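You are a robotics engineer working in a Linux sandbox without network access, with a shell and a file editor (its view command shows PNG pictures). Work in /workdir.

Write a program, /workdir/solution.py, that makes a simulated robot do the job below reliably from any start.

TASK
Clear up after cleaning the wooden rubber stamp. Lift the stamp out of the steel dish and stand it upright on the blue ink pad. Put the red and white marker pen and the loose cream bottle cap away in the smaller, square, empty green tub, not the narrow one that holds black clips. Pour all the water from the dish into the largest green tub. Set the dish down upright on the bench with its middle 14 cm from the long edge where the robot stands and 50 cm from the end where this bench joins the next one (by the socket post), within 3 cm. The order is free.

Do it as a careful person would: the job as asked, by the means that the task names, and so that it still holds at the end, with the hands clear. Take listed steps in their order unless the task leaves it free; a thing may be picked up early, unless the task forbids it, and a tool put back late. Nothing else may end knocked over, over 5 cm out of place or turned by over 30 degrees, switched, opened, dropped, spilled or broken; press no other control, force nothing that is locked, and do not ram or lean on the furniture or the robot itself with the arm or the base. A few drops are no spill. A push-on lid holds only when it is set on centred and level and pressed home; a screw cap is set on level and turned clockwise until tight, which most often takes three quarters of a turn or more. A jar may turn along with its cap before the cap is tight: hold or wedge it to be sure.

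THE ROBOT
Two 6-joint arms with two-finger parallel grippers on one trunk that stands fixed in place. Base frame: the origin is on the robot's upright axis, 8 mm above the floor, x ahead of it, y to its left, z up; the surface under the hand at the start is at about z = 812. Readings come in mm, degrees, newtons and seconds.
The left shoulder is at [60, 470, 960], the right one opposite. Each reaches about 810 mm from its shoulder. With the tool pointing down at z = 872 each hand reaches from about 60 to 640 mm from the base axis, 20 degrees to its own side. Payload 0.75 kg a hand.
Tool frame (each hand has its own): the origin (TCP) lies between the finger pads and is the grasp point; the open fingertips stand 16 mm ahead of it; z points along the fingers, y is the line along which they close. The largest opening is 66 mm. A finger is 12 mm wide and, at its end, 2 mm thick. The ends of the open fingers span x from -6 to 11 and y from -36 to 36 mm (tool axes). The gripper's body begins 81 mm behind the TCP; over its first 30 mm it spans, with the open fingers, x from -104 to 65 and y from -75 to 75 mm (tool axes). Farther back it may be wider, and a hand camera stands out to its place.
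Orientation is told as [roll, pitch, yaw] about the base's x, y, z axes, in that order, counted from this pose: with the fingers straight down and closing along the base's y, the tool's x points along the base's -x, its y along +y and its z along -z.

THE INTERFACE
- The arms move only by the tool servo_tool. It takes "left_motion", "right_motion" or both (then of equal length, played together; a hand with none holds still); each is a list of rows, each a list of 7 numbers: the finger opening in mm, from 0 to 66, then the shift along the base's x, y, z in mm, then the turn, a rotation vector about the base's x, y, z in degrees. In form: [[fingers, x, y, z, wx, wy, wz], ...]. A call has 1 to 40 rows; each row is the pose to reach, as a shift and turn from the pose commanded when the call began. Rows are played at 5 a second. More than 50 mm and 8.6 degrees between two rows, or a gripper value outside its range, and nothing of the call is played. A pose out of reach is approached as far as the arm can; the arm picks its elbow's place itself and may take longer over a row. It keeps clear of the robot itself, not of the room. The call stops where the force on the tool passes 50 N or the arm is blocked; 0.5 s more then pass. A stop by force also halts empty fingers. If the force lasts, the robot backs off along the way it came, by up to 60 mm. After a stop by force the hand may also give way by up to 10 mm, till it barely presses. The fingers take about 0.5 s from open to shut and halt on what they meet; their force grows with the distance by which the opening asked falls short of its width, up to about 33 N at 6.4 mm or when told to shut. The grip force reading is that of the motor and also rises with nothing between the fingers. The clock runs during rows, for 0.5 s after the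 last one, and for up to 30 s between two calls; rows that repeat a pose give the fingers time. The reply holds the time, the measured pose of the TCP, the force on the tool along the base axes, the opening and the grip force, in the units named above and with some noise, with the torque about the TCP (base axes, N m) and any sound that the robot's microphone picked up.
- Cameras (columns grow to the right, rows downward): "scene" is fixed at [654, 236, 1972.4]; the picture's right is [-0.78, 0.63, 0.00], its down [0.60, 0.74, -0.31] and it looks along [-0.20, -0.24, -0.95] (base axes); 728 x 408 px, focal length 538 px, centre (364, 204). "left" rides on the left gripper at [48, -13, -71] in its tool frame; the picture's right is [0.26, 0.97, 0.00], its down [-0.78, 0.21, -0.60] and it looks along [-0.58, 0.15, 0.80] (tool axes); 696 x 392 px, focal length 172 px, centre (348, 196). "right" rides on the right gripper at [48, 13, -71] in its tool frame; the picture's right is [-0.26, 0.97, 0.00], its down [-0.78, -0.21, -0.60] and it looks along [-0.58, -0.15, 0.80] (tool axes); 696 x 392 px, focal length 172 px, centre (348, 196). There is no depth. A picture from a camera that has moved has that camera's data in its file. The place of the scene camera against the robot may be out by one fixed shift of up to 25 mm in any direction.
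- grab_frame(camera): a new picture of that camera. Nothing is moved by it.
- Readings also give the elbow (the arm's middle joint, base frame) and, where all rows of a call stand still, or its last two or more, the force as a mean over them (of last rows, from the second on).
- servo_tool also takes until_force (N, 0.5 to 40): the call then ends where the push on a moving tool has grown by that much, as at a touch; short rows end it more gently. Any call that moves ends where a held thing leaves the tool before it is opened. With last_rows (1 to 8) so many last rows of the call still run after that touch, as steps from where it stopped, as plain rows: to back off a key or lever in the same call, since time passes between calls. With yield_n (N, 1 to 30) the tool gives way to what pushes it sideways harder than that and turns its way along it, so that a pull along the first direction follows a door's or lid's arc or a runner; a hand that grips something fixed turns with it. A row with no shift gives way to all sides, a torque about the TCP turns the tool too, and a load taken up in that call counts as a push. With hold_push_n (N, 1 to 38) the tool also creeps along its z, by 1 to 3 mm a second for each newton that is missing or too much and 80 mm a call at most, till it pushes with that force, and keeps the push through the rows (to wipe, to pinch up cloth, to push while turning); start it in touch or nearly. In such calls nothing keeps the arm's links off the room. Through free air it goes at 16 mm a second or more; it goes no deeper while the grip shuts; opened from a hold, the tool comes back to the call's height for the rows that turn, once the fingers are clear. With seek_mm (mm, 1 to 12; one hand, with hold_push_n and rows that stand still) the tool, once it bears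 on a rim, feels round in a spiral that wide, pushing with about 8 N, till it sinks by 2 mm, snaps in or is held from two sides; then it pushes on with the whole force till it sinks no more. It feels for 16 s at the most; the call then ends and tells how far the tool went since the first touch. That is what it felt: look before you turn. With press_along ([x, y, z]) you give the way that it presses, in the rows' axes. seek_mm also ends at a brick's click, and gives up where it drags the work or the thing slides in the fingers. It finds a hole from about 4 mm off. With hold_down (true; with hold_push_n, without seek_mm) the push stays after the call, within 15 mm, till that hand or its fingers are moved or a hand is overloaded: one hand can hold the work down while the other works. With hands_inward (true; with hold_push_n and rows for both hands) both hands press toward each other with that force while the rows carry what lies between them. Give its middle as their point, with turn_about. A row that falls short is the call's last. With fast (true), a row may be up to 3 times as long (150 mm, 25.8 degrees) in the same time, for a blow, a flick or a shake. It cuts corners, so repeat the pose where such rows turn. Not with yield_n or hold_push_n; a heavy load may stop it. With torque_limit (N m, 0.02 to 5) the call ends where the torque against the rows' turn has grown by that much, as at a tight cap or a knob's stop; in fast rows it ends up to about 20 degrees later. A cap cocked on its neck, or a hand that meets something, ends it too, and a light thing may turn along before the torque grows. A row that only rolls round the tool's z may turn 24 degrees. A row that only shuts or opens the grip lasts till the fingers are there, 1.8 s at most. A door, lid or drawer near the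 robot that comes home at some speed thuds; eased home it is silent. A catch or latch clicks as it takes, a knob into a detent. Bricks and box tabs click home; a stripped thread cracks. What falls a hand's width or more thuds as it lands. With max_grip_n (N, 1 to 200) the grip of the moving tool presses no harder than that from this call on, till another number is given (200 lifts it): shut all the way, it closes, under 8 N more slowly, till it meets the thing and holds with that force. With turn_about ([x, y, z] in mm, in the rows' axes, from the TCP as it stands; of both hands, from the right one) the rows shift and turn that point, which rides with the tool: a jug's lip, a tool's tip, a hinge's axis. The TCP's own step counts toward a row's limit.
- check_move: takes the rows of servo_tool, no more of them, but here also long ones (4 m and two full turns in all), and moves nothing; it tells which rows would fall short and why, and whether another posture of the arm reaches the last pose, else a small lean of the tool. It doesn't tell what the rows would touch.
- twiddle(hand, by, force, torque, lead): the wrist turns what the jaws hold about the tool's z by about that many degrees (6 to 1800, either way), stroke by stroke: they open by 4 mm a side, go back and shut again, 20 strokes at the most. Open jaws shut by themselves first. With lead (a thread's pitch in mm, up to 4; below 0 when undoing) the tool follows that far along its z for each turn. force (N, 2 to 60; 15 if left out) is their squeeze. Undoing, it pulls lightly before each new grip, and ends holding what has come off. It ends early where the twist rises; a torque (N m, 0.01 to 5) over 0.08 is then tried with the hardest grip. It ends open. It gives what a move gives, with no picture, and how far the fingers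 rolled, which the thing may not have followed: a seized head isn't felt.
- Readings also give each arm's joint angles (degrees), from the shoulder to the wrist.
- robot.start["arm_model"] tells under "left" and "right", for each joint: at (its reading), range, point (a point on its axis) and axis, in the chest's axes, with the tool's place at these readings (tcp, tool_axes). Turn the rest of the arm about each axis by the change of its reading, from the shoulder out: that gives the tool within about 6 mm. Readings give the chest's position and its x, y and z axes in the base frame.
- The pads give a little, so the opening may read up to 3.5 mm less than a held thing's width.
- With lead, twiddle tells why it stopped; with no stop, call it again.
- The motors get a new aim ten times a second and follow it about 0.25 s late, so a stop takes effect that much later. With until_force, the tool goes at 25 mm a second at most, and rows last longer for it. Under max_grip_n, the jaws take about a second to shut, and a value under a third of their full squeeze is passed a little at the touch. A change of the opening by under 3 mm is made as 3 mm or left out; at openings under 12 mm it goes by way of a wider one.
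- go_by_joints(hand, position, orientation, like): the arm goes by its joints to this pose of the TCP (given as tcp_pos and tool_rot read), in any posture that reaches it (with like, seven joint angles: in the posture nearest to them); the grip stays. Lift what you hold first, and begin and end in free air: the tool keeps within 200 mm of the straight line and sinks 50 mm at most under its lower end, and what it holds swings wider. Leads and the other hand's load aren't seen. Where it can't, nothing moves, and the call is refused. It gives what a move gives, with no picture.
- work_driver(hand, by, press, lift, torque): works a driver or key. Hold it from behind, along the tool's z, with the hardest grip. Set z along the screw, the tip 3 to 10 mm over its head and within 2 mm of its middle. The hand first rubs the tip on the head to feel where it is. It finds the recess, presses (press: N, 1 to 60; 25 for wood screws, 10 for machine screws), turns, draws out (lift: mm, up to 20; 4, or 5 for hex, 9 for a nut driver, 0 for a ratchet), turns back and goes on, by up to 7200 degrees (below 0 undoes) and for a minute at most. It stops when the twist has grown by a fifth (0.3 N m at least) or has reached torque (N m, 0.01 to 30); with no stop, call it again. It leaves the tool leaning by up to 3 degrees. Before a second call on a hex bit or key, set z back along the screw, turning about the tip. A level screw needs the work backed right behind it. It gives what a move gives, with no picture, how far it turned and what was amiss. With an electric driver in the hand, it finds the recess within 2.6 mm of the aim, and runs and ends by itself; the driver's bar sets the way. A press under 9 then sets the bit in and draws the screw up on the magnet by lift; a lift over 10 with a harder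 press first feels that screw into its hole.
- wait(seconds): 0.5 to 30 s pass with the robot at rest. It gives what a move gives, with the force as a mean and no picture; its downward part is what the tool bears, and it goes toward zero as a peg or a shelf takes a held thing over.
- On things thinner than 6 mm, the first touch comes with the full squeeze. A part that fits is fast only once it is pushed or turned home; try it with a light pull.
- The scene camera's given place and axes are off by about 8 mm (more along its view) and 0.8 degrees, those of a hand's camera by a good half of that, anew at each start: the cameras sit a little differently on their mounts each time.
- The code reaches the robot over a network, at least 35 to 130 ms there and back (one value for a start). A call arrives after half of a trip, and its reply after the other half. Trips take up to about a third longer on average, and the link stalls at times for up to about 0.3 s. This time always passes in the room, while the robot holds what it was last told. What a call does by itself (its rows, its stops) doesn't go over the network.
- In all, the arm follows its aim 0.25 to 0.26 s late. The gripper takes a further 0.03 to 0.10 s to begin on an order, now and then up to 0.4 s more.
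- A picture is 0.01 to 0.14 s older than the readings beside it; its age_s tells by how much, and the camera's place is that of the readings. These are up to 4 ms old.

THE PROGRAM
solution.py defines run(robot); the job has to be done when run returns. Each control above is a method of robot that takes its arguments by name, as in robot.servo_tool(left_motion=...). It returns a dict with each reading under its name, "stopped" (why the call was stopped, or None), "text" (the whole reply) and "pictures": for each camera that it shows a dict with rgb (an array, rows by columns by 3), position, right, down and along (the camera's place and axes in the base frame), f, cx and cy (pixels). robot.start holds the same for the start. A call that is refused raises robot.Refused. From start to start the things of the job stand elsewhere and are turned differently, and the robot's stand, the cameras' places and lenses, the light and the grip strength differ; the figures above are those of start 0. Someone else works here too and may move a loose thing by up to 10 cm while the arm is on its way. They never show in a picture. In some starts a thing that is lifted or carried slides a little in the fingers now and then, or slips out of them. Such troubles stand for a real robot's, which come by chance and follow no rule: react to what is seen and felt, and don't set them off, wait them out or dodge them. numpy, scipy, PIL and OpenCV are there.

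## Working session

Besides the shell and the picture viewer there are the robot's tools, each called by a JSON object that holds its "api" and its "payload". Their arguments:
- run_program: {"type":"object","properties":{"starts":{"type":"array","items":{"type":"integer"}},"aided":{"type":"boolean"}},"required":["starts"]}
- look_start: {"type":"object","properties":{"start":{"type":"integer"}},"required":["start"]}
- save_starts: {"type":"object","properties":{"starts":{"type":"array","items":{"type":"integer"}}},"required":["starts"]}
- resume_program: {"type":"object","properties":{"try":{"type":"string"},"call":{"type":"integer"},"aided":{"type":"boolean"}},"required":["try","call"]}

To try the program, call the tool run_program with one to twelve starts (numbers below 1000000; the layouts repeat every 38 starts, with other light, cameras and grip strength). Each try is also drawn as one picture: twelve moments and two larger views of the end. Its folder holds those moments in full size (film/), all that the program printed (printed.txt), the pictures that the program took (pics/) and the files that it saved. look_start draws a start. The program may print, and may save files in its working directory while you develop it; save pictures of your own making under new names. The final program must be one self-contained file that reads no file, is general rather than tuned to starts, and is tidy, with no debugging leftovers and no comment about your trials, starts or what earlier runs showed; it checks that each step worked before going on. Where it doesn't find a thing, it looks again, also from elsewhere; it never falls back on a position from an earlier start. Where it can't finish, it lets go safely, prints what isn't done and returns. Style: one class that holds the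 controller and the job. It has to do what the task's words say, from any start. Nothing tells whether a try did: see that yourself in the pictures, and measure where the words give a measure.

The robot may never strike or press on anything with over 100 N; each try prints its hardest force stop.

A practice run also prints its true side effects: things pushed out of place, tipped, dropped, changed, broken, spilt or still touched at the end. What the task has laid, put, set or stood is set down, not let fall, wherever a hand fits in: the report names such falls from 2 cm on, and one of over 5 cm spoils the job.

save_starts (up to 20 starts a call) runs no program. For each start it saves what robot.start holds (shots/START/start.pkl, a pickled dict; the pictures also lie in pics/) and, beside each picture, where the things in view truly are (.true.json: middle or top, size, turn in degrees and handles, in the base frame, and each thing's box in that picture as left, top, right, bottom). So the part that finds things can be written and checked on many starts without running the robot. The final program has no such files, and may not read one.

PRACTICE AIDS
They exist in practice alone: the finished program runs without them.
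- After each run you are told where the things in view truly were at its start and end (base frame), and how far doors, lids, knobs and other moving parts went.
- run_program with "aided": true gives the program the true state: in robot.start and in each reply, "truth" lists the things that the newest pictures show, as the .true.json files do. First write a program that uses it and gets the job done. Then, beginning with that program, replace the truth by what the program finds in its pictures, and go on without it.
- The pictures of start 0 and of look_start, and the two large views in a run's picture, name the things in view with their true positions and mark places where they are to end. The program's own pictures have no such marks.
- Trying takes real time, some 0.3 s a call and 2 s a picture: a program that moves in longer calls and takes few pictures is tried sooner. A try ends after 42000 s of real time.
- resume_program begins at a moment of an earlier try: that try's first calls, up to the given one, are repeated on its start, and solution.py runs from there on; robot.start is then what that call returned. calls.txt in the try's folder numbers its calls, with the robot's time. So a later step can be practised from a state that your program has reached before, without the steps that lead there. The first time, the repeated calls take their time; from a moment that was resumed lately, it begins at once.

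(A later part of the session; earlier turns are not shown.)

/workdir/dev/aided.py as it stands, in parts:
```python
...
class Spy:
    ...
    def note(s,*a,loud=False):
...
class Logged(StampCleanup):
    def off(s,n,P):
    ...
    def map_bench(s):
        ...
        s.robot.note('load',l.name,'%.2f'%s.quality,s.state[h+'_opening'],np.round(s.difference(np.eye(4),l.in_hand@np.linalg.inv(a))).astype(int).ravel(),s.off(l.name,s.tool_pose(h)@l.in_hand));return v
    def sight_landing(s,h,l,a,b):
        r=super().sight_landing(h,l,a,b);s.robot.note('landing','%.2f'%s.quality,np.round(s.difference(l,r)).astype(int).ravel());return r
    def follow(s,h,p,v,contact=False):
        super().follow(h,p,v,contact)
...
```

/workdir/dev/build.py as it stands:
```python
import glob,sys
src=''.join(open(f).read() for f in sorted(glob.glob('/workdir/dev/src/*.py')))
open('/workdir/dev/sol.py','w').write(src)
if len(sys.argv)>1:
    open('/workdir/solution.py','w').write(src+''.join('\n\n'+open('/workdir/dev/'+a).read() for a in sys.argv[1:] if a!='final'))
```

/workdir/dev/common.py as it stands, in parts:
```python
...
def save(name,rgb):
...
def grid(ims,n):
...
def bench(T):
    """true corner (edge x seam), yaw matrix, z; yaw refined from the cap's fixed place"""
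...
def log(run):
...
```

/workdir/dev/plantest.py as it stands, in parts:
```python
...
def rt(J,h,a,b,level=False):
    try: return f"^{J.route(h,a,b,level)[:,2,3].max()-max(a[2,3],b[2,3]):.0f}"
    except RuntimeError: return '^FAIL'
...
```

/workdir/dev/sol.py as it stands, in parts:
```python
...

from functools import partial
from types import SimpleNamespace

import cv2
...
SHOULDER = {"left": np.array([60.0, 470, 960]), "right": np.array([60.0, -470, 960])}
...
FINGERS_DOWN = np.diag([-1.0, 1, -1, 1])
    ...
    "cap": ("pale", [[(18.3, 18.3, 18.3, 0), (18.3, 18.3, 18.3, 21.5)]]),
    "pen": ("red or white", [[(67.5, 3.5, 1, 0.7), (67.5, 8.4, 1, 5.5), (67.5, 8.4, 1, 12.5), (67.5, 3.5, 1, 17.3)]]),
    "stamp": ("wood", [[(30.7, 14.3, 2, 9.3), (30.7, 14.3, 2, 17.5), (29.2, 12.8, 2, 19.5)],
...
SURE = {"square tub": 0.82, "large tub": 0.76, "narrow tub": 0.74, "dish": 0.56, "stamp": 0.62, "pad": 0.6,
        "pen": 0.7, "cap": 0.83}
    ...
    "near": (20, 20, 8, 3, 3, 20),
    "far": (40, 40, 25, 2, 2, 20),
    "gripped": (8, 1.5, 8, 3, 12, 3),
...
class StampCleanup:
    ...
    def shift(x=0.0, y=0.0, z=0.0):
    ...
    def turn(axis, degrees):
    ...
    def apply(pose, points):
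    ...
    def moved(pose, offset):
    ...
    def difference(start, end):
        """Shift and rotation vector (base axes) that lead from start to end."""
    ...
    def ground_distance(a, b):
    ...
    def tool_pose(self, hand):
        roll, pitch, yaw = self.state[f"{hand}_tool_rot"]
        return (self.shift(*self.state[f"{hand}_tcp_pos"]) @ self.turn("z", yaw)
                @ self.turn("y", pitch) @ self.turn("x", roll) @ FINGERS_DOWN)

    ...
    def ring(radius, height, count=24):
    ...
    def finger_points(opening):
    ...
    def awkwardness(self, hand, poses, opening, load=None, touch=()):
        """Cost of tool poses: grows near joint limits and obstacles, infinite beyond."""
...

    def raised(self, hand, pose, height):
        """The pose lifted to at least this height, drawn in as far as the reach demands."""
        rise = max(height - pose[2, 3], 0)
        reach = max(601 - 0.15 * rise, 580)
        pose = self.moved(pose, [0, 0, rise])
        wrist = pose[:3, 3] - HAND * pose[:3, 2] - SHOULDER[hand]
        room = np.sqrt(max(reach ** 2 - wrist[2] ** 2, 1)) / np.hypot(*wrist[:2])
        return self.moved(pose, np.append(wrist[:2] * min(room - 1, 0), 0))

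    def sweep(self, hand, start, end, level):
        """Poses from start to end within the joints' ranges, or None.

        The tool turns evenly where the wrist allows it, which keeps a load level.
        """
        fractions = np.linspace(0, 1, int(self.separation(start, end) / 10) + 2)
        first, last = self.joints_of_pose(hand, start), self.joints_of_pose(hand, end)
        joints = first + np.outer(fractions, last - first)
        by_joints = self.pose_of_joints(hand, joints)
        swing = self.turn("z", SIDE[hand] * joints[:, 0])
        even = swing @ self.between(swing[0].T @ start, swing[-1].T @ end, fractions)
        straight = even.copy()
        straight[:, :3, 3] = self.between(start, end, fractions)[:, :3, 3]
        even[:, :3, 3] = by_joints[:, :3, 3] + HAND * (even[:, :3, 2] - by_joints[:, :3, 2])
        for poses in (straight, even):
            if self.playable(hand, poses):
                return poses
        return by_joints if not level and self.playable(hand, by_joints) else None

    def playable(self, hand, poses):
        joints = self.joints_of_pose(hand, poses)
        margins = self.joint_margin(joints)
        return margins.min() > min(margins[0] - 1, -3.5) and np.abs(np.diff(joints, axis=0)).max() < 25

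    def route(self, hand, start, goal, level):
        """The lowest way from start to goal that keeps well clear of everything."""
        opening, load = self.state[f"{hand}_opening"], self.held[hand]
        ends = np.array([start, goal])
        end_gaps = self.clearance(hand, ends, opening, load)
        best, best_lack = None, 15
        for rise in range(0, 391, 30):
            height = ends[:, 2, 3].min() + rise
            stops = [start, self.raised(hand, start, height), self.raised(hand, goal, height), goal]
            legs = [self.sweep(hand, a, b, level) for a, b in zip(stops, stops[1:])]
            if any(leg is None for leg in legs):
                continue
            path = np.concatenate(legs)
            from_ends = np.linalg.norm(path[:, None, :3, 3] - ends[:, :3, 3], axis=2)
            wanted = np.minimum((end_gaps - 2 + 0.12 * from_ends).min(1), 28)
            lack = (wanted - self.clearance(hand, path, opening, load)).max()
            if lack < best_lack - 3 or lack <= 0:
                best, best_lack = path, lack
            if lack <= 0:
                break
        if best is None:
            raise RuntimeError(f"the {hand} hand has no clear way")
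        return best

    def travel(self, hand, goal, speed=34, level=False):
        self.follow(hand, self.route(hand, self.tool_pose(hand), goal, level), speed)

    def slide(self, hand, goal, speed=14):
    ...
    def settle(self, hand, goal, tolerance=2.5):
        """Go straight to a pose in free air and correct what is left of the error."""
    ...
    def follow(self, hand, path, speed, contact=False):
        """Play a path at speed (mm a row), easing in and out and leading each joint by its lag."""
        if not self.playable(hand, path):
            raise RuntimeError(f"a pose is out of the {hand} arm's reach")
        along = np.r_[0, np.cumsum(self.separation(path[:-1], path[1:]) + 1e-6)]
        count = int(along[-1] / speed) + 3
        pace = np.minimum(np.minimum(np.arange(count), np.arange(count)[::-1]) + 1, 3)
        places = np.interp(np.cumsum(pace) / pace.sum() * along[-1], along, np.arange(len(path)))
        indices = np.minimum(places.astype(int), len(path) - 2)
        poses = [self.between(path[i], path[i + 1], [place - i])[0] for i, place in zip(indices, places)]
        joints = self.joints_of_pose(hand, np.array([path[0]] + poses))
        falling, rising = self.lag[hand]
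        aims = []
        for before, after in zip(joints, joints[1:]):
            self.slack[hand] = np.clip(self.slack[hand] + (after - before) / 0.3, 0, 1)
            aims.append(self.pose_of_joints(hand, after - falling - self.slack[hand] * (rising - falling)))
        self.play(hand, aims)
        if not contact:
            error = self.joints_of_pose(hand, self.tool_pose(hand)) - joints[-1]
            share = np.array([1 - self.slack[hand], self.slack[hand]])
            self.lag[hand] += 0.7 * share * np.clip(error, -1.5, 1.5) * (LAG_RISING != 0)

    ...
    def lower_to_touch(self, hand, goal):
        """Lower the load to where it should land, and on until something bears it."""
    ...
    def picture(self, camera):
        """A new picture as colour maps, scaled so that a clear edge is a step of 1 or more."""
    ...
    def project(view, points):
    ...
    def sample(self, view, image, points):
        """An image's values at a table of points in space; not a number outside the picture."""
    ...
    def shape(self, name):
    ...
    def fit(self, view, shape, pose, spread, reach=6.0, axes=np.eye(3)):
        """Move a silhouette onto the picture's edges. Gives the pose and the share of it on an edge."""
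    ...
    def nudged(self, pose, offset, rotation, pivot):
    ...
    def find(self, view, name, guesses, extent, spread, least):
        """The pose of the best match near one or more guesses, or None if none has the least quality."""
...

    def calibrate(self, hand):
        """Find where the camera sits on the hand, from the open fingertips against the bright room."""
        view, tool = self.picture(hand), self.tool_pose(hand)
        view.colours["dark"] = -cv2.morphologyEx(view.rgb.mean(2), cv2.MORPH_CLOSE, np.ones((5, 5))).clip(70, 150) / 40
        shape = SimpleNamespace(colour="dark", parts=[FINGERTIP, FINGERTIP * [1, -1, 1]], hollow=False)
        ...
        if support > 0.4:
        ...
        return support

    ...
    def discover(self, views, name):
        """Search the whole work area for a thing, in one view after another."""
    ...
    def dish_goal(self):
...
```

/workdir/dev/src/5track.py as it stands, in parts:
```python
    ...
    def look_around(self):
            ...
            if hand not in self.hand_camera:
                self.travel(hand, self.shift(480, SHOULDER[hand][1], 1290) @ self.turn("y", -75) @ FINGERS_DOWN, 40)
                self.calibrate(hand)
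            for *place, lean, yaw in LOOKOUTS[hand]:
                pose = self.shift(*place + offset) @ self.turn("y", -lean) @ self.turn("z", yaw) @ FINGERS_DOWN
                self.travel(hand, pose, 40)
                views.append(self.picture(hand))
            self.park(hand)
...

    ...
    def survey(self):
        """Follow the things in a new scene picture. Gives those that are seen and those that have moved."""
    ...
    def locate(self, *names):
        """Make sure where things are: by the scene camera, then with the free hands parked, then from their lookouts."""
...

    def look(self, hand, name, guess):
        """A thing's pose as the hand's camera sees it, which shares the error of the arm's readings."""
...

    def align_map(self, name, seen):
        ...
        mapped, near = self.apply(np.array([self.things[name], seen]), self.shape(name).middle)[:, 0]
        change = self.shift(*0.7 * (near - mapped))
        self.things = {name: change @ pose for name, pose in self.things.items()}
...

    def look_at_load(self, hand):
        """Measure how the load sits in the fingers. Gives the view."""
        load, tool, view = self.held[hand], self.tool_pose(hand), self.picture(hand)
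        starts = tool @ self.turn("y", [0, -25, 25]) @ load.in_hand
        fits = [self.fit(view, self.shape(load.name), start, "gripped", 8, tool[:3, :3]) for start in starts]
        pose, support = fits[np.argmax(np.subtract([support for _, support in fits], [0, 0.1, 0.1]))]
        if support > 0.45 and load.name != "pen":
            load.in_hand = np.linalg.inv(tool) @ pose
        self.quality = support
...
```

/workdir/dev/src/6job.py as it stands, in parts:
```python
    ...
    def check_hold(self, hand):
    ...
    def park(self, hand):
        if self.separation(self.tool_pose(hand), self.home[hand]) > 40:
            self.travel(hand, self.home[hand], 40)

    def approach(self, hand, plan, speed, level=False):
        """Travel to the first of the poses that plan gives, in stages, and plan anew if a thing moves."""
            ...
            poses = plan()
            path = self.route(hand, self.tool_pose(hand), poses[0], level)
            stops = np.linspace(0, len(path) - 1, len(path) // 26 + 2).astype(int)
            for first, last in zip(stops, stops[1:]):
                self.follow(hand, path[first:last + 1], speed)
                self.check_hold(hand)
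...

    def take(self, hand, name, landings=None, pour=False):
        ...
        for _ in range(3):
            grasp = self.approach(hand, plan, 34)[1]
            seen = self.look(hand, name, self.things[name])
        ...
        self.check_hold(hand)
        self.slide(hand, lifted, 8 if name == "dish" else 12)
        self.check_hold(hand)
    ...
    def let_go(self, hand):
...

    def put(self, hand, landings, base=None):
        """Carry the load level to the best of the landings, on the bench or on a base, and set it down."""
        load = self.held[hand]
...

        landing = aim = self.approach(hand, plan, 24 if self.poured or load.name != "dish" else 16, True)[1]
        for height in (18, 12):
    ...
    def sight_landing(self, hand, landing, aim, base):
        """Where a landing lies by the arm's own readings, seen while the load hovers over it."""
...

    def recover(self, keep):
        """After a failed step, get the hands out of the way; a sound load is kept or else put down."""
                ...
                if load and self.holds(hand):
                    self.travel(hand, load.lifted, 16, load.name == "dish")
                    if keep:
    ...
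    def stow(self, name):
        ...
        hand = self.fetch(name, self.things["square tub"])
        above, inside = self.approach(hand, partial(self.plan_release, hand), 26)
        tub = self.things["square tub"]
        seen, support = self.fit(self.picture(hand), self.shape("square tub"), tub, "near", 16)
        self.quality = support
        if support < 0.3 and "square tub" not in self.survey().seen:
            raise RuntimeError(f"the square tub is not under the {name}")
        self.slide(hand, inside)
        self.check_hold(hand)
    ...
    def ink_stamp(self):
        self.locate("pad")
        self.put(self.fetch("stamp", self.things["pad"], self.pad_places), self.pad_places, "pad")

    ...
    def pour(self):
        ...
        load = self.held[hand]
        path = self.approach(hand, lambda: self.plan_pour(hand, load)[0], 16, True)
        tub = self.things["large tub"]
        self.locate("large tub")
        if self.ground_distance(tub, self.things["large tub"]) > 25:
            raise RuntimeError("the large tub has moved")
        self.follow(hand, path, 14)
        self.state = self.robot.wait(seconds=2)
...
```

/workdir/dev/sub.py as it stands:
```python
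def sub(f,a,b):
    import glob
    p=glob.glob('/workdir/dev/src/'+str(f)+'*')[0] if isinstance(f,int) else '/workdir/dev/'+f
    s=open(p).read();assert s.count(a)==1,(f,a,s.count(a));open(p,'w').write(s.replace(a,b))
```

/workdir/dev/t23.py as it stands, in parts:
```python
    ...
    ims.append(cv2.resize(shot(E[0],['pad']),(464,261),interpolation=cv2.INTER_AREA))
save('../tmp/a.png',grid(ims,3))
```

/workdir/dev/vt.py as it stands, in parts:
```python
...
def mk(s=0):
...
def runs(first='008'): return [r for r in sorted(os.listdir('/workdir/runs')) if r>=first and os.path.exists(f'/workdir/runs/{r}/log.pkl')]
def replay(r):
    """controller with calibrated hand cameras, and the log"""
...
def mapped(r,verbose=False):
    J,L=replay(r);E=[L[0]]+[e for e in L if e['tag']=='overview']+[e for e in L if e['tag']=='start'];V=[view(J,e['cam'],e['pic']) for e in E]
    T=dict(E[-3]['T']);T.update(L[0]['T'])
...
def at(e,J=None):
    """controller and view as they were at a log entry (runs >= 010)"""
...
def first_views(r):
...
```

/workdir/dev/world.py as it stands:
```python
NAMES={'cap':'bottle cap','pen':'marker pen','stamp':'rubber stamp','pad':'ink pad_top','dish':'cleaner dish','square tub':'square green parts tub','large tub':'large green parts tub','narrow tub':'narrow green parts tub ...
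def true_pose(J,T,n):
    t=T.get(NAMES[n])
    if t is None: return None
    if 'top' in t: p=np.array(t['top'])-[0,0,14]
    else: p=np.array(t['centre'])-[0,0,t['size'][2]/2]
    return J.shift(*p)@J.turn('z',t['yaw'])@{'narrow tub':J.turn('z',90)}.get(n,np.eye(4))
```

```bash
cd /workdir/dev && python3 - <<'EOF'
from sub import sub
sub(0,'from functools import partial\n','from functools import partial\nfrom itertools import product\n')
sub(2,'''    def raised(self, hand, pose, height):
        """The pose lifted to at least this height, drawn in as far as the reach demands."""
        rise = max(height - pose[2, 3], 0)
        reach = max(601 - 0.15 * rise, 580)
        pose = self.moved(pose, [0, 0, rise])
''','''    def raised(self, hand, pose, height, swing=0):
        """The pose lifted to at least this height, swung aside on the way and drawn in as the reach demands."""
        rise = max(height - pose[2, 3], 0)
        reach = max(601 - 0.15 * rise, 580)
        pose = self.nudged(pose, [0, 0, rise], [0, 0, swing * min(rise / 180, 1)], SHOULDER[hand])
''')
sub(2,'def sweep(self, hand, start, end, level):','def sweep(self, hand, start, end):')
sub(2,'return by_joints if not level and self.playable(hand, by_joints) else None','return by_joints if not self.carries_water(hand) and self.playable(hand, by_joints) else None')
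sub(2,'''    def playable(self''','''    def carries_water(self, hand):
        return bool(self.held[hand]) and self.held[hand].name == "dish" and not self.poured

    def playable(self''')
sub(2,'def route(self, hand, start, goal, level):','def route(self, hand, start, goal):')
sub(2,'''        for rise in range(0, 391, 30):
            height = ends[:, 2, 3].min() + rise
            stops = [start, self.raised(hand, start, height), self.raised(hand, goal, height), goal]
            legs = [self.sweep(hand, a, b, level) for a, b in zip(stops, stops[1:])]
''','''        for swing, rise in product((0, -7, 7), range(0, 391, 30)):
            height = ends[:, 2, 3].min() + rise
            stops = [start, self.raised(hand, start, height, swing), self.raised(hand, goal, height, swing), goal]
            legs = [self.sweep(hand, a, b) for a, b in zip(stops, stops[1:])]
''')
sub(2,'''    def travel(self, hand, goal, speed=34, level=False):
        self.follow(hand, self.route(hand, self.tool_pose(hand), goal, level), speed)
''','''    def pace(self, hand):
        """The speed of travel in mm a row."""
        return 16 if self.carries_water(hand) else 25 if self.held[hand] else 38

    def travel(self, hand, goal):
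        self.follow(hand, self.route(hand, self.tool_pose(hand), goal), self.pace(hand))
''')
sub(2,'''        pace = np.minimum(np.minimum(np.arange(count), np.arange(count)[::-1]) + 1, 3)
        places = np.interp(np.cumsum(pace) / pace.sum() * along[-1]''','''        steps = np.minimum(np.minimum(np.arange(count), np.arange(count)[::-1]) + 1, 3)
        places = np.interp(np.cumsum(steps) / steps.sum() * along[-1]''')
sub(5,'@ FINGERS_DOWN, 40)','@ FINGERS_DOWN)')
sub(5,'''                pose = self.shift(*place + offset) @ self.turn("y", -lean) @ self.turn("z", yaw) @ FINGERS_DOWN
                self.travel(hand, pose, 40)
''','''                tilted = self.turn("y", -lean) @ self.turn("z", yaw) @ FINGERS_DOWN
                self.travel(hand, self.moved(tilted, place + offset))
''')
sub(5,'change = self.shift(*0.7 * (near - mapped))','change = self.shift(*np.clip(0.7 * (near - mapped), -8, 8))')
s=open('src/5track.py').read();s=s[:s.index('    def look_at_load(')]+'''    def look_at_load(self, hand):
        """Measure anew how the load sits in the fingers; a pen, seen along its length, tells too little."""
        load, tool = self.held[hand], self.tool_pose(hand)
        if load.name != "pen":
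            starts = tool @ self.turn("y", [0, -25, 25]) @ load.in_hand
            pose = self.confirm(self.picture(hand), load.name, starts, "gripped", 0.42, tool[:3, :3])
            load.in_hand = load.in_hand if pose is None else np.linalg.inv(tool) @ pose
''';open('src/5track.py','w').write(s)
sub(4,'''    def calibrate(self''','''    def confirm(self, view, name, starts, spread, least, axes=np.eye(3)):
        """The best fit of a partly hidden thing from some starts, of which the first is the likeliest, or None."""
        poses, supports = zip(*(self.fit(view, self.shape(name), start, spread, 10, axes) for start in starts))
        best = np.argmax(supports + 0.1 * np.eye(len(starts))[0])
        self.quality = supports[best]
        return poses[best] if supports[best] > least else None

    def calibrate(self''')
sub(6,'self.travel(hand, self.home[hand], 40)','self.travel(hand, self.home[hand])')
sub(6,'def approach(self, hand, plan, speed, level=False):','def approach(self, hand, plan):')
sub(6,'poses[0], level)','poses[0])')
sub(6,'path[first:last + 1], speed)','path[first:last + 1], self.pace(hand))')
sub(6,'self.approach(hand, plan, 34)','self.approach(hand, plan)')
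sub(6,'partial(self.plan_release, hand), 26)','partial(self.plan_release, hand))')
sub(6,'[0], 16, True)','[0])')
sub(6,'self.travel(hand, load.lifted, 16, load.name == "dish")','self.travel(hand, load.lifted)')
sub(6,'self.slide(hand, lifted, 8 if name == "dish" else 12)','self.slide(hand, lifted, self.pace(hand) / 2)')
s=open('src/6job.py').read();a=s.index('        landing = aim = self.approach(');b=s.index('    def recover(')
s=s[:a]+'''        landing = self.approach(hand, plan)[1]
        aim = self.sight_pad(hand, landing) if on_pad else self.sight_bench(hand, landing)
        self.hover(hand, self.moved(aim, [0, 0, 12]))
        self.lower_to_touch(hand, aim @ np.linalg.inv(load.in_hand))
        self.things[load.name] = landing
        self.let_go(hand)
        if self.look(hand, load.name, aim) is None:
            raise RuntimeError(f"the {load.name} does not stand where it was set down")

    def hover(self, hand, pose):
        """Bring the load to a pose close by and see how it sits now."""
        self.settle(hand, pose @ np.linalg.inv(self.held[hand].in_hand))
        self.check_hold(hand)
        self.look_at_load(hand)

    def sight_pad(self, hand, landing):
        """Where a landing on the pad lies by the arm's readings, seen with the stamp held aside."""
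        load = self.held[hand]
        asides = self.shift(*np.outer([35, -35], self.tool_pose(hand)[:2, 1]).T, 26) @ landing
        costs = self.awkwardness(hand, asides @ np.linalg.inv(load.in_hand), self.state[f"{hand}_opening"], load)
        self.hover(hand, asides[costs.argmin()] if np.isfinite(costs).any() else self.moved(landing, [0, 0, 20]))
        view = self.picture(hand)
        view.colours["blue"][ndimage.maximum_filter(view.colours["wood"], 9) > 1] = np.nan
        starts = self.shift(*np.vstack([self.ring(0, 0, 1), self.ring(20, 0, 6)]).T) @ self.things["pad"]
        pad = self.confirm(view, "pad", starts, "known", 0.3)
        if pad is None:
            raise RuntimeError("the pad is not under the stamp")
        return pad @ np.linalg.inv(self.things["pad"]) @ landing

    def sight_bench(self, hand, landing):
        """Where a landing on the bench lies by the arm's readings, from the scene camera's view of the load."""
        load = self.held[hand]
        self.hover(hand, self.moved(landing, [0, 0, 20]))
        reckoned = self.tool_pose(hand) @ load.in_hand
        seen = self.find(self.picture("scene"), load.name, reckoned, 20, "level", 0.5)
        return landing if seen is None else self.moved(landing, (reckoned - seen)[:3, 3])

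'''+s[b:];open('src/6job.py','w').write(s)
sub(6,'''    def put(self, hand, landings, base=None):
        """Carry the load level to the best of the landings, on the bench or on a base, and set it down."""''','''    def put(self, hand, landings, on_pad=False):
        """Carry the load to the best of the landings, set it down and see that it stands there."""''')
sub(6,'self.pad_places, "pad")','self.pad_places, on_pad=True)')
sub(6,'''        tub = self.things["square tub"]
        seen, support = self.fit(self.picture(hand), self.shape("square tub"), tub, "near", 16)
        self.quality = support
        if support < 0.3 and "square tub" not in self.survey().seen:
            raise RuntimeError(f"the square tub is not under the {name}")
''','''        self.check_in_place("square tub")
''')
sub(6,'''        tub = self.things["large tub"]
        self.locate("large tub")
        if self.ground_distance(tub, self.things["large tub"]) > 25:
            raise RuntimeError("the large tub has moved")
''','''        self.check_in_place("large tub")
''')
sub(5,'''    def look(self''','''    def check_in_place(self, name):
        known = self.things[name]
        self.locate(name)
        if self.ground_distance(known, self.things[name]) > 15:
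            raise RuntimeError(f"the {name} has moved")

    def look(self''')
sub(0,'''    "far": (''','''    "known": (6, 6, 4, 2, 2, 4),
    "far": (''')
sub('aided.py','''    def sight_landing(s,h,l,a,b):
        r=super().sight_landing(h,l,a,b);s.robot.note('landing','%.2f'%s.quality,np.round(s.difference(l,r)).astype(int).ravel());return r
''','''    def sight_pad(s,h,l):
        r=super().sight_pad(h,l);s.robot.note('landing pad','%.2f'%s.quality,np.round(s.difference(l,r)).astype(int).ravel());return r
    def sight_bench(s,h,l):
        r=super().sight_bench(h,l);s.robot.note('landing','%.2f'%s.quality,np.round(s.difference(l,r)).astype(int).ravel());return r
''')
sub('plantest.py','J.route(h,a,b,level)','J.route(h,a,b)')
EOF
python3 build.py world.py aided.py; sed -i 's/,True)/)/g' t24.py; python3 t24.py | tail -7
cat > t25.py <<'EOF'
from vt import *
# pen colour maps: quality and error
maps={'R':lambda r,g,b:r/45,'sat170':lambda r,g,b:np.minimum(np.maximum(r,2*(r-g)),185)/40,'add':lambda r,g,b:np.minimum(r+.7*(r-g-15).clip(0),230)/45}
R={k:[] for k in maps}
for r in runs():
    L=log(r)
    if r<'010': J,L=replay(r)
    first=True
    for e in L:
        if any(e['held'].values()) or 'marker pen' not in e['T']: continue
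        if e['cam']=='scene' and first: first=False;kind=0
        elif (e['tag']=='look pen' or (e['tag'][0]=='look' and 'pen' in e['things'] and 'stow' in e['tag'])): kind=1
        else: continue
        if r<'010': v=view(J,e['cam'],e['pic'])
        else: J,v=at(e)
        J.things={};t=true_pose(J,e['T'],'pen');rgb=v.rgb/np.median((v.rgb/v.rgb.mean(2,keepdims=True))[::4,::4],axis=(0,1))
        for k,f in maps.items():
            v.colours['red or white']=f(*cv2.split(rgb))
            for dz in ((-11,11) if kind else (0,)):
                p=J.find(v,'pen',J.shift(z=np.array([0,-9,9])+dz)@t if kind else t,40,'near' if kind else 'level',0)
                d=(np.linalg.inv(t)@p)[:3,3];R[k].append((kind,J.quality,*d))
for k in R:
    A=np.array(R[k]);print(k,'scene',np.percentile(A[A[:,0]==0,1],[0,10,50]).round(2),'hand',np.percentile(A[A[:,0]==1,1],[0,10,50]).round(2),np.abs(A[A[:,0]==1,2:]).mean(0).round(1),A[A[:,0]==1,2].round().astype(int))
EOF
python3 t25.py
```

```text
360 [25, 209, -5]
(42, 4, 4)
[[ 46.  26.  52.  -8.  85. -24.]
 [ 35.  23.  51.  21.  84. -28.]
 [ 22.  22.  57.  51.  84. -36.]
 [ 12.  25.  65.  78.  89. -43.]
 [  6.  32.  71. 103.  97. -46.]]
R scene [0.86 0.88 0.93] hand [0.78 0.87 0.94] [5.3 1.7 2.8] [  6   6   4   4   1   1   1   1   8   8   9   9   6  -1   0   0 -10 -10   0  -1  -9  -1  -2  -2   7  -1  -3 -14 -11 -13  -5  -5  -4  -4   1   1  -8  -9  -3  -4  -3  -3   7   7   5   3   1   1   1   1  24   9   7   7
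   6  13  -7  -4  -5  -5   1   1   2   2 -12 -12 -10 -12  -5  -5  -4  -4]
sat170 scene [0.85 0.93 0.95] hand [0.79 0.84 0.94] [4.6 1.7 2.6] [  5   5   4   4   1   1   1   1   8   8   9   9  -1  -1   0   0  -9  -8  -1   0  -2  -4  -2  -2  -1  -1  -3 -13  -7  -9  -5  -5  -4  -4   1  -6  -7  -7  -3  -3  -3  -3   7   7   4   4   1   1   1   1  10  10   7   7
   6   6  -4  -4  -5  -4   1   1   2   2 -12 -12 -11 -11  -5  -5  -4  -4]
add scene [0.85 0.93 0.95] hand [0.78 0.87 0.94] [5.2 1.8 2.5] [  6   6   4   4   1   1   1   1   8   8   9   9  -1  -1   0   0 -22  -9  -1  -1  -9  -1  -2  -2  -1  -1  -4 -13 -10 -13  -5  -5  -4  -4  -5  -8  -7  -9  -3  -3  -2  -3   7   7   5   3   1   1   1   1  15   9   7   7
   6   6  -5  -5  -5  -4   1   1   2   2 -13 -12 -11 -11  -4  -5  -4  -4]
```

```bash
cd /workdir/dev && python3 - <<'EOF'
from sub import sub
sub(4,'"red or white": red / 45,','"red or white": np.maximum(red, 2 * (red - green)).clip(0, 190) / 40,')
EOF
python3 build.py world.py aided.py; cat > t26.py <<'EOF'
from vt import *
def true_goal(J,T):
    o,R,z=bench(T);return np.r_[o+R@[140,-500],z]
if __name__=='__main__':
  for r in runs(sys.argv[1]):
    J,L,V,T=first_views(r);J.look_around=lambda:V;t0=time.time();J.map_bench();d=J.dbg_edge.max(0);k=d.argmax();e=J.dbg_seam;j=e.argmax()
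    g=J.dish_goal()[:3,3]-true_goal(J,T);c=(J.things['cap']-true_pose(J,T,'cap'))[:3,3]
    print(r,'goal',g.round(),'rel',(g-c)[:2].round(),'edge %.2f/%.2f seam %.2f/%.2f'%(d[k],d[abs(np.arange(len(d))-k)>10].max(),e[j],e[abs(np.arange(len(e))-j)>20].max()),*[n[:2]+'%.0f'%J.ground_distance(p,true_pose(J,T,n)) for n,p in J.things.items()],'%.0fs'%(time.time()-t0))
EOF
python3 t26.py 010
```

```text
010_start39 goal [-6.  3. -7.] rel [-3.  1.] edge 1.39/0.52 seam 0.72/0.01 sq2 la5 na8 di3 st3 pa3 pe3 ca4 10s
010_start49 goal [ 1.  3. -3.] rel [-2.  4.] edge 1.11/0.61 seam 1.54/0.07 sq6 la7 di5 st5 pa5 pe4 ca3 na9 11s
011_start39 goal [-4.  3. -6.] rel [-4.  1.] edge 1.38/0.53 seam 0.62/0.01 sq1 la7 na9 di1 st2 pa1 pe3 ca2 10s
011_start50 goal [-3.  6. -1.] rel [-0.  4.] edge 1.13/0.48 seam 0.60/0.07 sq2 la6 na4 di3 st2 pa4 pe2 ca4 11s
011_start51 goal [ 3.  1. -1.] rel [-1.  2.] edge 0.81/0.45 seam 1.21/0.05 sq2 la9 di4 st3 pa0 pe1 ca4 na19 12s
011_start52 goal [-2.  7. -2.] rel [-1.  1.] edge 0.72/0.46 seam 0.76/0.00 sq4 la10 na12 di5 st4 pa4 pe6 ca6 10s
011_start63 goal [ 4. -3.  3.] rel [ 1. -3.] edge 1.21/0.63 seam 0.87/0.00 sq3 la8 di5 st4 pa6 pe5 ca4 na8 11s
011_start65 goal [22.  6.  1.] rel [1. 2.] edge 0.47/0.40 seam 0.18/0.06 sq21 la27 di23 st24 pa17 pe19 ca21 13s
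```

```bash
cd /workdir/dev && cat > t27.py <<'EOF'
from t26 import *
ims=[]
for r in sys.argv[1:]:
    J,L,V,T=first_views(r);P0=[v.pose for v in V];J.look_around=lambda:V;J.map_bench();print(r)
    for v,p in zip(V,P0):
        print(v.camera,np.round(J.difference(p,v.pose),1).ravel(),[n[:3] for n in J.things if J.find(v,n,J.things[n],20,'far',.62) is not None])
    S=J.dbg_edge;pk=np.argwhere((S==ndimage.maximum_filter(S,9))&(S>.6*S.max()));print([(round(-16+.4*a,1),180+2*(b+2),round(S[a,b],2)) for a,b in pk.tolist()])
    X,Y=np.meshgrid(np.arange(150,520,3.),np.arange(-650,750,3.),indexing='ij');P=np.dstack([X,Y,X*0+J.bench_height])
    ims+=[np.clip(np.nan_to_num(J.sample(v,v.rgb,P))*1.5,0,255).astype(np.uint8) for v in V]
save('../tmp/a.png',grid(ims,3))
EOF
python3 t27.py 011_start65 011_start52
```

```text
011_start65
scene [34.5 31.3 -7.   0.7 -0.  -0.8] ['squ', 'lar', 'dis', 'sta', 'pad', 'pen', 'cap']
left [ 2.1 11.9  4.  -1.3 -0.2  2. ] ['lar', 'sta']
left [ -6.8 -14.   -3.6   3.1  -5.5   3.5] ['lar']
left [ 0.  0.  0. -0.  0.  0.] []
left [ 0.  0.  0.  0. -0.  0.] ['cap']
right [ 0.  0.  0.  0.  0. -0.] []
right [-0.9  0.2  3.7 -2.9 -4.4 -0.6] ['squ', 'dis', 'sta', 'cap']
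right [ 0.6 -1.1 -2.6 -3.3 -0.7 -1.8] ['squ', 'pad', 'cap']
right [ 1.  -0.7 -1.  -3.3 -1.3 -0.1] ['pad', 'pen', 'cap']
[(-14.4, 444, np.float64(0.33)), (-8.0, 416, np.float64(0.4)), (-6.8, 290, np.float64(0.3)), (-4.4, 270, np.float64(0.47)), (-2.4, 256, np.float64(0.33)), (-1.2, 414, np.float64(0.33)), (7.6, 358, np.float64(0.32))]
011_start52
scene [-11.   -4.5  -8.    0.   -0.3  -1.1] ['squ', 'lar', 'nar', 'dis', 'sta', 'pad', 'pen', 'cap']
left [-1.7 -7.9 -4.4 -2.3  1.5  4.5] ['lar', 'sta']
left [ 1.8  3.3  2.5 -2.2  3.1  5.3] ['lar', 'nar', 'sta']
left [-0.3  3.1 -2.4 -3.5  0.7  4.3] ['lar', 'nar', 'dis', 'sta', 'pen', 'cap']
left [ 0.3  5.1 -2.4 -2.7  0.7  4. ] ['lar', 'nar', 'dis', 'sta', 'cap']
right [0. 0. 0. 0. 0. 0.] ['squ']
right [-1.4 -1.3  3.   3.2  0.7  1.6] ['squ', 'dis', 'sta', 'pad', 'pen', 'cap']
right [ 6.  -2.7  3.5  2.6 -0.4  1.5] ['squ', 'sta', 'pad']
right [-3.6  0.8 -0.7  2.1 -2.2  1.3] ['dis', 'sta', 'pad', 'pen', 'cap']
[(2.8, 246, np.float64(0.72)), (2.8, 392, np.float64(0.46))]
```

View /workdir/tmp/a.png

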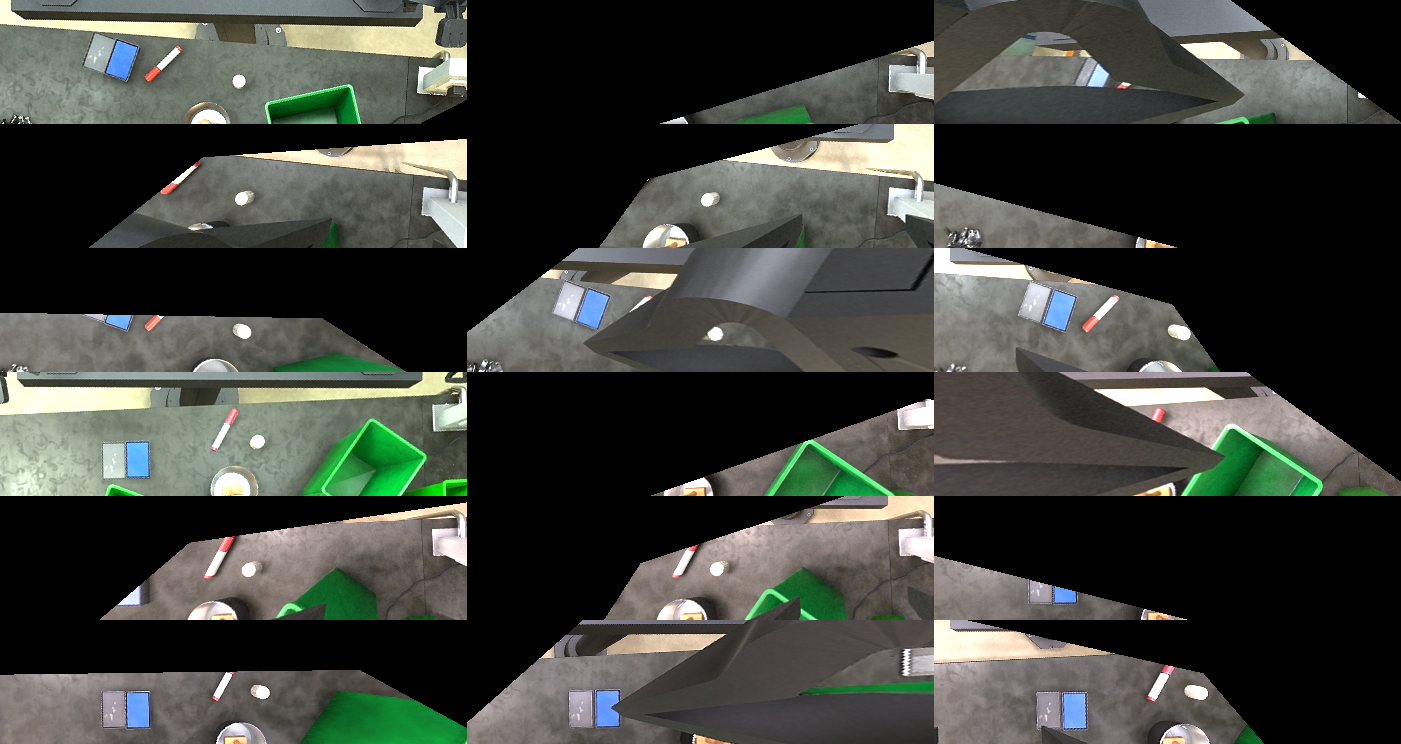

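```bash
cd /workdir/dev && cat > t28.py <<'EOF'
from t26 import *
C=[];ims=[]
for r in runs():
    if r<'010':
        J,L=replay(r);E=[L[0]]+[e for e in L if e['tag']=='overview']+[e for e in L if e['tag']=='start'];V=[view(J,e['cam'],e['pic']) for e in E];T=dict(E[-3]['T']);T.update(L[0]['T'])
    else: J,L,V,T=first_views(r)
    for n in SURE: J.discover(V[:1],n)
    S=[]
    for v in V:
        d={}
        for n in J.things:
            p=J.find(v,n,J.things[n],85,'far',.55)
            if p is not None: d[n]=(J.apply(np.linalg.inv(v.pose)@p,J.shape(n).middle)[0],J.quality)
        S.append((SimpleNamespace(camera=v.camera,pose=v.pose,lens=v.lens),d))
    C.append((r,dict(J.things),S,{n:J.apply(true_pose(J,T,n),J.shape(n).middle)[0] for n in J.things if NAMES[n] in T}))
pickle.dump(C,open('../tmp/sight.pkl','wb'))
for e in [e for e in L if e['tag'][0]=='calibrate']:
    J,v=at(e);im=v.raw.copy()
    for f in np.split(J.finger_points(66),2): cv2.polylines(im,[cv2.convexHull(J.project(v,J.apply(J.tool_pose(e['cam']),f)).astype(np.int32))],True,(255,0,255))
    ims.append(im)
save('../tmp/a.png',grid(ims,2))
EOF
python3 t28.py; cat > t29.py <<'EOF'
from vt import *
J=mk();C=pickle.load(open('../tmp/sight.pkl','rb'));E=[];Q=[]
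for r,th,S,tr in C:
    for v,d in S:
        N=[n for n in d if n in tr]
        if len(N)<4: continue
        X=np.array([tr[n] for n in N]);p=np.array([d[n][0] for n in N]);u=p/np.linalg.norm(p,axis=1,keepdims=True);sd=np.repeat((25,1) if v.camera=='scene' else (10,4),3)
        def res(x):
            q=J.apply(np.linalg.inv(J.nudged(v.pose,x[:3],x[3:],v.pose[:3,3])),X);return (q/np.linalg.norm(q,axis=1,keepdims=True)-u)*v.lens[0,0]
        x=least_squares(lambda x:np.r_[res(x).ravel()/.5,x/sd],np.zeros(6),loss='soft_l1',f_scale=2).x
        E.append([v.camera=='scene',*x])
        for n,m,a in zip(N,np.linalg.norm(res(x),axis=1),np.log(np.linalg.norm(p,axis=1)/np.linalg.norm(X-v.pose[:3,3]-x[:3],axis=1))): Q.append((v.camera=='scene',n,d[n][1],m,a))
E=np.array(E)
for k in(1,0): A=E[E[:,0]==k,1:];print(len(A),A.mean(0).round(1),A.std(0).round(1))
print(np.corrcoef(A.T).round(1))
for k in(1,0):
    for n in SURE:
        B=np.array([q[2:] for q in Q if q[0]==k and q[1]==n]);print(k,n,*['q>%.2f n%d px %.2f/%.1f rng %.3f+-%.3f |'%(lo,len(b),np.median(b[:,1]),b[:,1].max(),b[:,2].mean(),b[:,2].std()) for lo,hi in((.55,.7),(.7,.85),(.85,2)) for b in [B[(B[:,0]>lo)&(B[:,0]<=hi)]] if len(b)])
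EOF
python3 t29.py
```

```text
18 [ 0.8  3.8 -9.3 -0.3  0.  -0. ] [ 9.  12.2  9.1  0.5  0.6  0.5]
64 [-3.2 -2.6 -1.8  0.9 -0.7 -0.7] [14.8 21.6  8.4  2.6  3.3  2.8]
[[ 1.   0.4  0.8 -0.4  0.9 -0. ]
 [ 0.4  1.   0.4 -0.6  0.2 -0.6]
 [ 0.8  0.4  1.  -0.5  0.8 -0. ]
 [-0.4 -0.6 -0.5  1.  -0.3  0.2]
 [ 0.9  0.2  0.8 -0.3  1.   0. ]
 [-0.  -0.6 -0.   0.2  0.   1. ]]
1 square tub q>0.85 n18 px 0.36/1.0 rng 0.000+-0.007 |
1 large tub q>0.70 n1 px 0.68/0.7 rng 0.012+-0.000 | q>0.85 n16 px 0.85/2.5 rng 0.011+-0.008 |
1 narrow tub q>0.70 n1 px 0.69/0.7 rng 0.015+-0.000 | q>0.85 n8 px 0.60/0.8 rng 0.014+-0.003 |
1 dish q>0.70 n8 px 0.42/0.5 rng -0.019+-0.006 | q>0.85 n10 px 0.30/0.6 rng -0.020+-0.006 |
1 stamp q>0.55 n1 px 0.12/0.1 rng 0.012+-0.000 | q>0.70 n6 px 0.48/0.8 rng 0.029+-0.006 | q>0.85 n11 px 0.39/0.8 rng 0.039+-0.005 |
1 pad q>0.85 n18 px 0.26/0.9 rng 0.010+-0.006 |
1 pen q>0.85 n18 px 0.52/0.9 rng 0.012+-0.009 |
1 cap q>0.70 n1 px 0.44/0.4 rng 0.029+-0.000 | q>0.85 n17 px 0.42/0.8 rng 0.008+-0.010 |
0 square tub q>0.55 n8 px 0.41/1.7 rng 0.001+-0.041 | q>0.70 n9 px 0.34/2.8 rng 0.010+-0.057 | q>0.85 n16 px 0.15/0.8 rng -0.009+-0.020 |
0 large tub q>0.55 n12 px 0.53/11.8 rng -0.016+-0.061 | q>0.70 n5 px 0.25/0.6 rng 0.000+-0.022 | q>0.85 n3 px 0.27/0.5 rng 0.012+-0.007 |
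0 narrow tub q>0.55 n8 px 0.33/3.0 rng -0.051+-0.137 | q>0.70 n7 px 0.14/2.2 rng -0.010+-0.077 | q>0.85 n2 px 0.60/0.8 rng 0.010+-0.004 |
0 dish q>0.55 n17 px 0.30/1.3 rng -0.005+-0.020 | q>0.70 n20 px 0.25/1.1 rng -0.017+-0.013 | q>0.85 n19 px 0.20/0.6 rng -0.018+-0.007 |
0 stamp q>0.55 n10 px 0.33/1.9 rng 0.038+-0.023 | q>0.70 n43 px 0.31/1.5 rng 0.041+-0.017 | q>0.85 n4 px 0.62/0.8 rng 0.064+-0.006 |
0 pad q>0.55 n4 px 0.19/0.4 rng 0.006+-0.013 | q>0.70 n1 px 0.03/0.0 rng 0.016+-0.000 | q>0.85 n32 px 0.20/2.9 rng 0.009+-0.009 |
0 pen q>0.55 n7 px 0.57/5.2 rng 0.032+-0.023 | q>0.70 n8 px 0.51/1.2 rng -0.001+-0.037 | q>0.85 n26 px 0.34/5.3 rng 0.016+-0.054 |
0 cap q>0.55 n1 px 36.45/36.5 rng 0.184+-0.000 | q>0.70 n3 px 0.29/1.3 rng -0.006+-0.012 | q>0.85 n42 px 0.25/11.1 rng -0.008+-0.030 |
```

View /workdir/tmp/a.png

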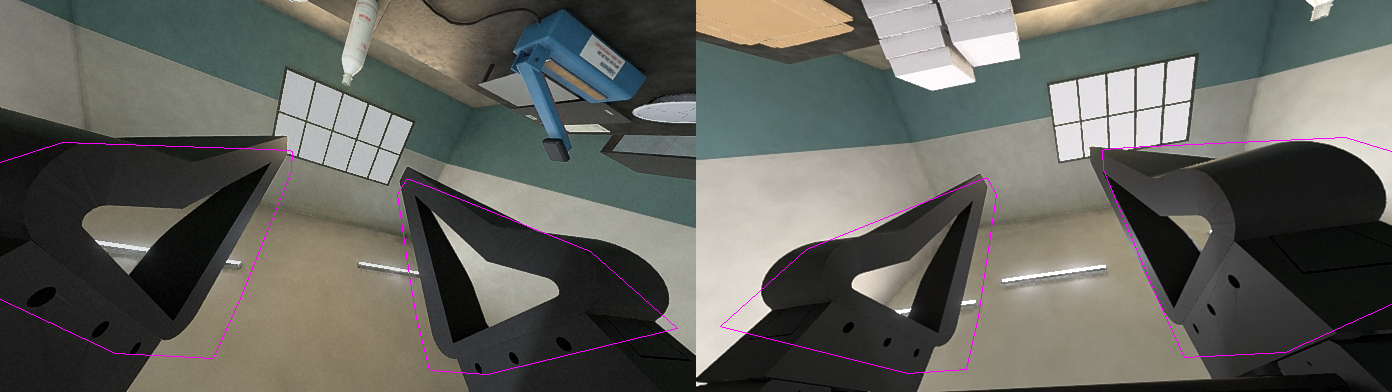

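```bash
cd /workdir/dev && cat > t30.py <<'EOF'
from vt import *
J=mk();C=pickle.load(open('../tmp/sight.pkl','rb'))
def reg(th,S,qmin=.62,px=(.5,),hd=(6,3),sd=(18,.7),back=0,rng=.03,nmin=2,pw=.4):
    names=list(th);mid=np.vstack([J.apply(th[n],J.shape(n).middle) for n in names]);G=[]
    for v,d in S:
        seen=[i for i,n in enumerate(names) if n in d and d[n][1]>qmin]
        if len(seen)>=nmin: G.append((v,seen,np.array([d[names[i]][0] for i in seen])))
    doubt=np.repeat([sd if g[0].camera=='scene' else hd for g in G],3);k=doubt.size
    vi=np.concatenate([[i]*len(g[1]) for i,g in enumerate(G)]);ni=np.concatenate([g[1] for g in G]);P=np.vstack([g[2] for g in G]);R0=np.array([g[0].pose for g in G])[vi];f=np.array([g[0].lens[0,0] for g in G])[vi,None]
    rays=np.einsum('nij,nj->ni',R0[:,:3,:3],P);r0=np.linalg.norm(rays,axis=1,keepdims=True);arm=(f<300)*np.array([0,0,-back])
    def mis(x,s):
        e=x[:k].reshape(-1,2,3)[vi];off=np.column_stack([x[k:-1].reshape(-1,2),np.full(len(names),x[-1])]);R=Rotation.from_rotvec(e[:,1],degrees=True)
        ex=(mid+off)[ni]-R0[:,:3,3]-e[:,0]-(R.apply(arm)-arm);r1=np.linalg.norm(ex,axis=1,keepdims=True)
        m=np.hstack([(R.apply(rays)/r0-ex/r1)*f/s,np.log(r0/r1)/rng])
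        m=m/(1+(m**2).sum(1,keepdims=True)/9)**pw
        return np.r_[x[:k]/doubt,x[-1]/10,off.ravel()/200,m.ravel()]
    x=np.zeros(k+2*len(names)+1)
    for s in px: x=least_squares(mis,x,args=(s,),x_scale='jac').x
    return dict(zip(names,mid+np.column_stack([x[k:-1].reshape(-1,2),np.full(len(names),x[-1])])))
for kw in(dict(),dict(px=(3,.6)),dict(px=(3,.6),qmin=.7),dict(px=(3,1),qmin=.7),dict(px=(3,.6),qmin=.7,back=130),dict(px=(3,.6),qmin=.7,back=130,sd=(14,.6)),dict(px=(3,.6),qmin=.62,back=130,sd=(14,.6)),dict(px=(3,.6),qmin=.7,sd=(14,.6)),dict(px=(3,.6),qmin=.7,sd=(14,.6),rng=.02)):
    E=[]
    for r,th,S,tr in C:
        o=reg(th,S,**kw);E.append(o['dish']-tr['dish'])
    E=np.array(E);print(kw,np.sqrt((E**2).mean(0)).round(1),np.linalg.norm(E,axis=1).round().astype(int))
EOF
python3 t30.py
```

```text
{} [4.3 2.5 2.8] [ 4  6  3  3  2  8  9  7  3  4  6  6  5  3  4  5  6 11]
{'px': (3, 0.6)} [4.3 2.4 3. ] [ 5  5  3  4  1  8  9  6  3  4  6  6  5  4  4  5  6 11]
{'px': (3, 0.6), 'qmin': 0.7} [4.  2.4 3.2] [ 5  5  3  5  3  8  8  6  3  4  5  6  4  6  4  5  6 10]
{'px': (3, 1), 'qmin': 0.7} [4.  3.  3.5] [7 5 3 6 2 9 9 3 5 4 5 7 5 8 6 5 7 9]
{'px': (3, 0.6), 'qmin': 0.7, 'back': 130} [4.4 4.  3.1] [ 6  5  2  4  7  9  8  8  8  4  5  6  4  8  4  5  4 14]
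{'px': (3, 0.6), 'qmin': 0.7, 'back': 130, 'sd': (14, 0.6)} [4.4 4.2 3.1] [ 6  5  2  4  8  9  9  8  8  4  5  7  4  8  4  5  4 14]
{'px': (3, 0.6), 'qmin': 0.62, 'back': 130, 'sd': (14, 0.6)} [4.8 4.  2.9] [ 6  9  2  3  5  9 11  6  8  4  6  8  5  4  3  5  4 14]
{'px': (3, 0.6), 'qmin': 0.7, 'sd': (14, 0.6)} [4.  2.7 3.2] [ 5  5  2  5  3  8  9  6  3  4  5  6  4  7  5  5  6 10]
{'px': (3, 0.6), 'qmin': 0.7, 'sd': (14, 0.6), 'rng': 0.02} [3.6 2.7 3.1] [5 5 2 5 3 8 7 6 3 4 4 7 4 6 4 5 6 9]
```

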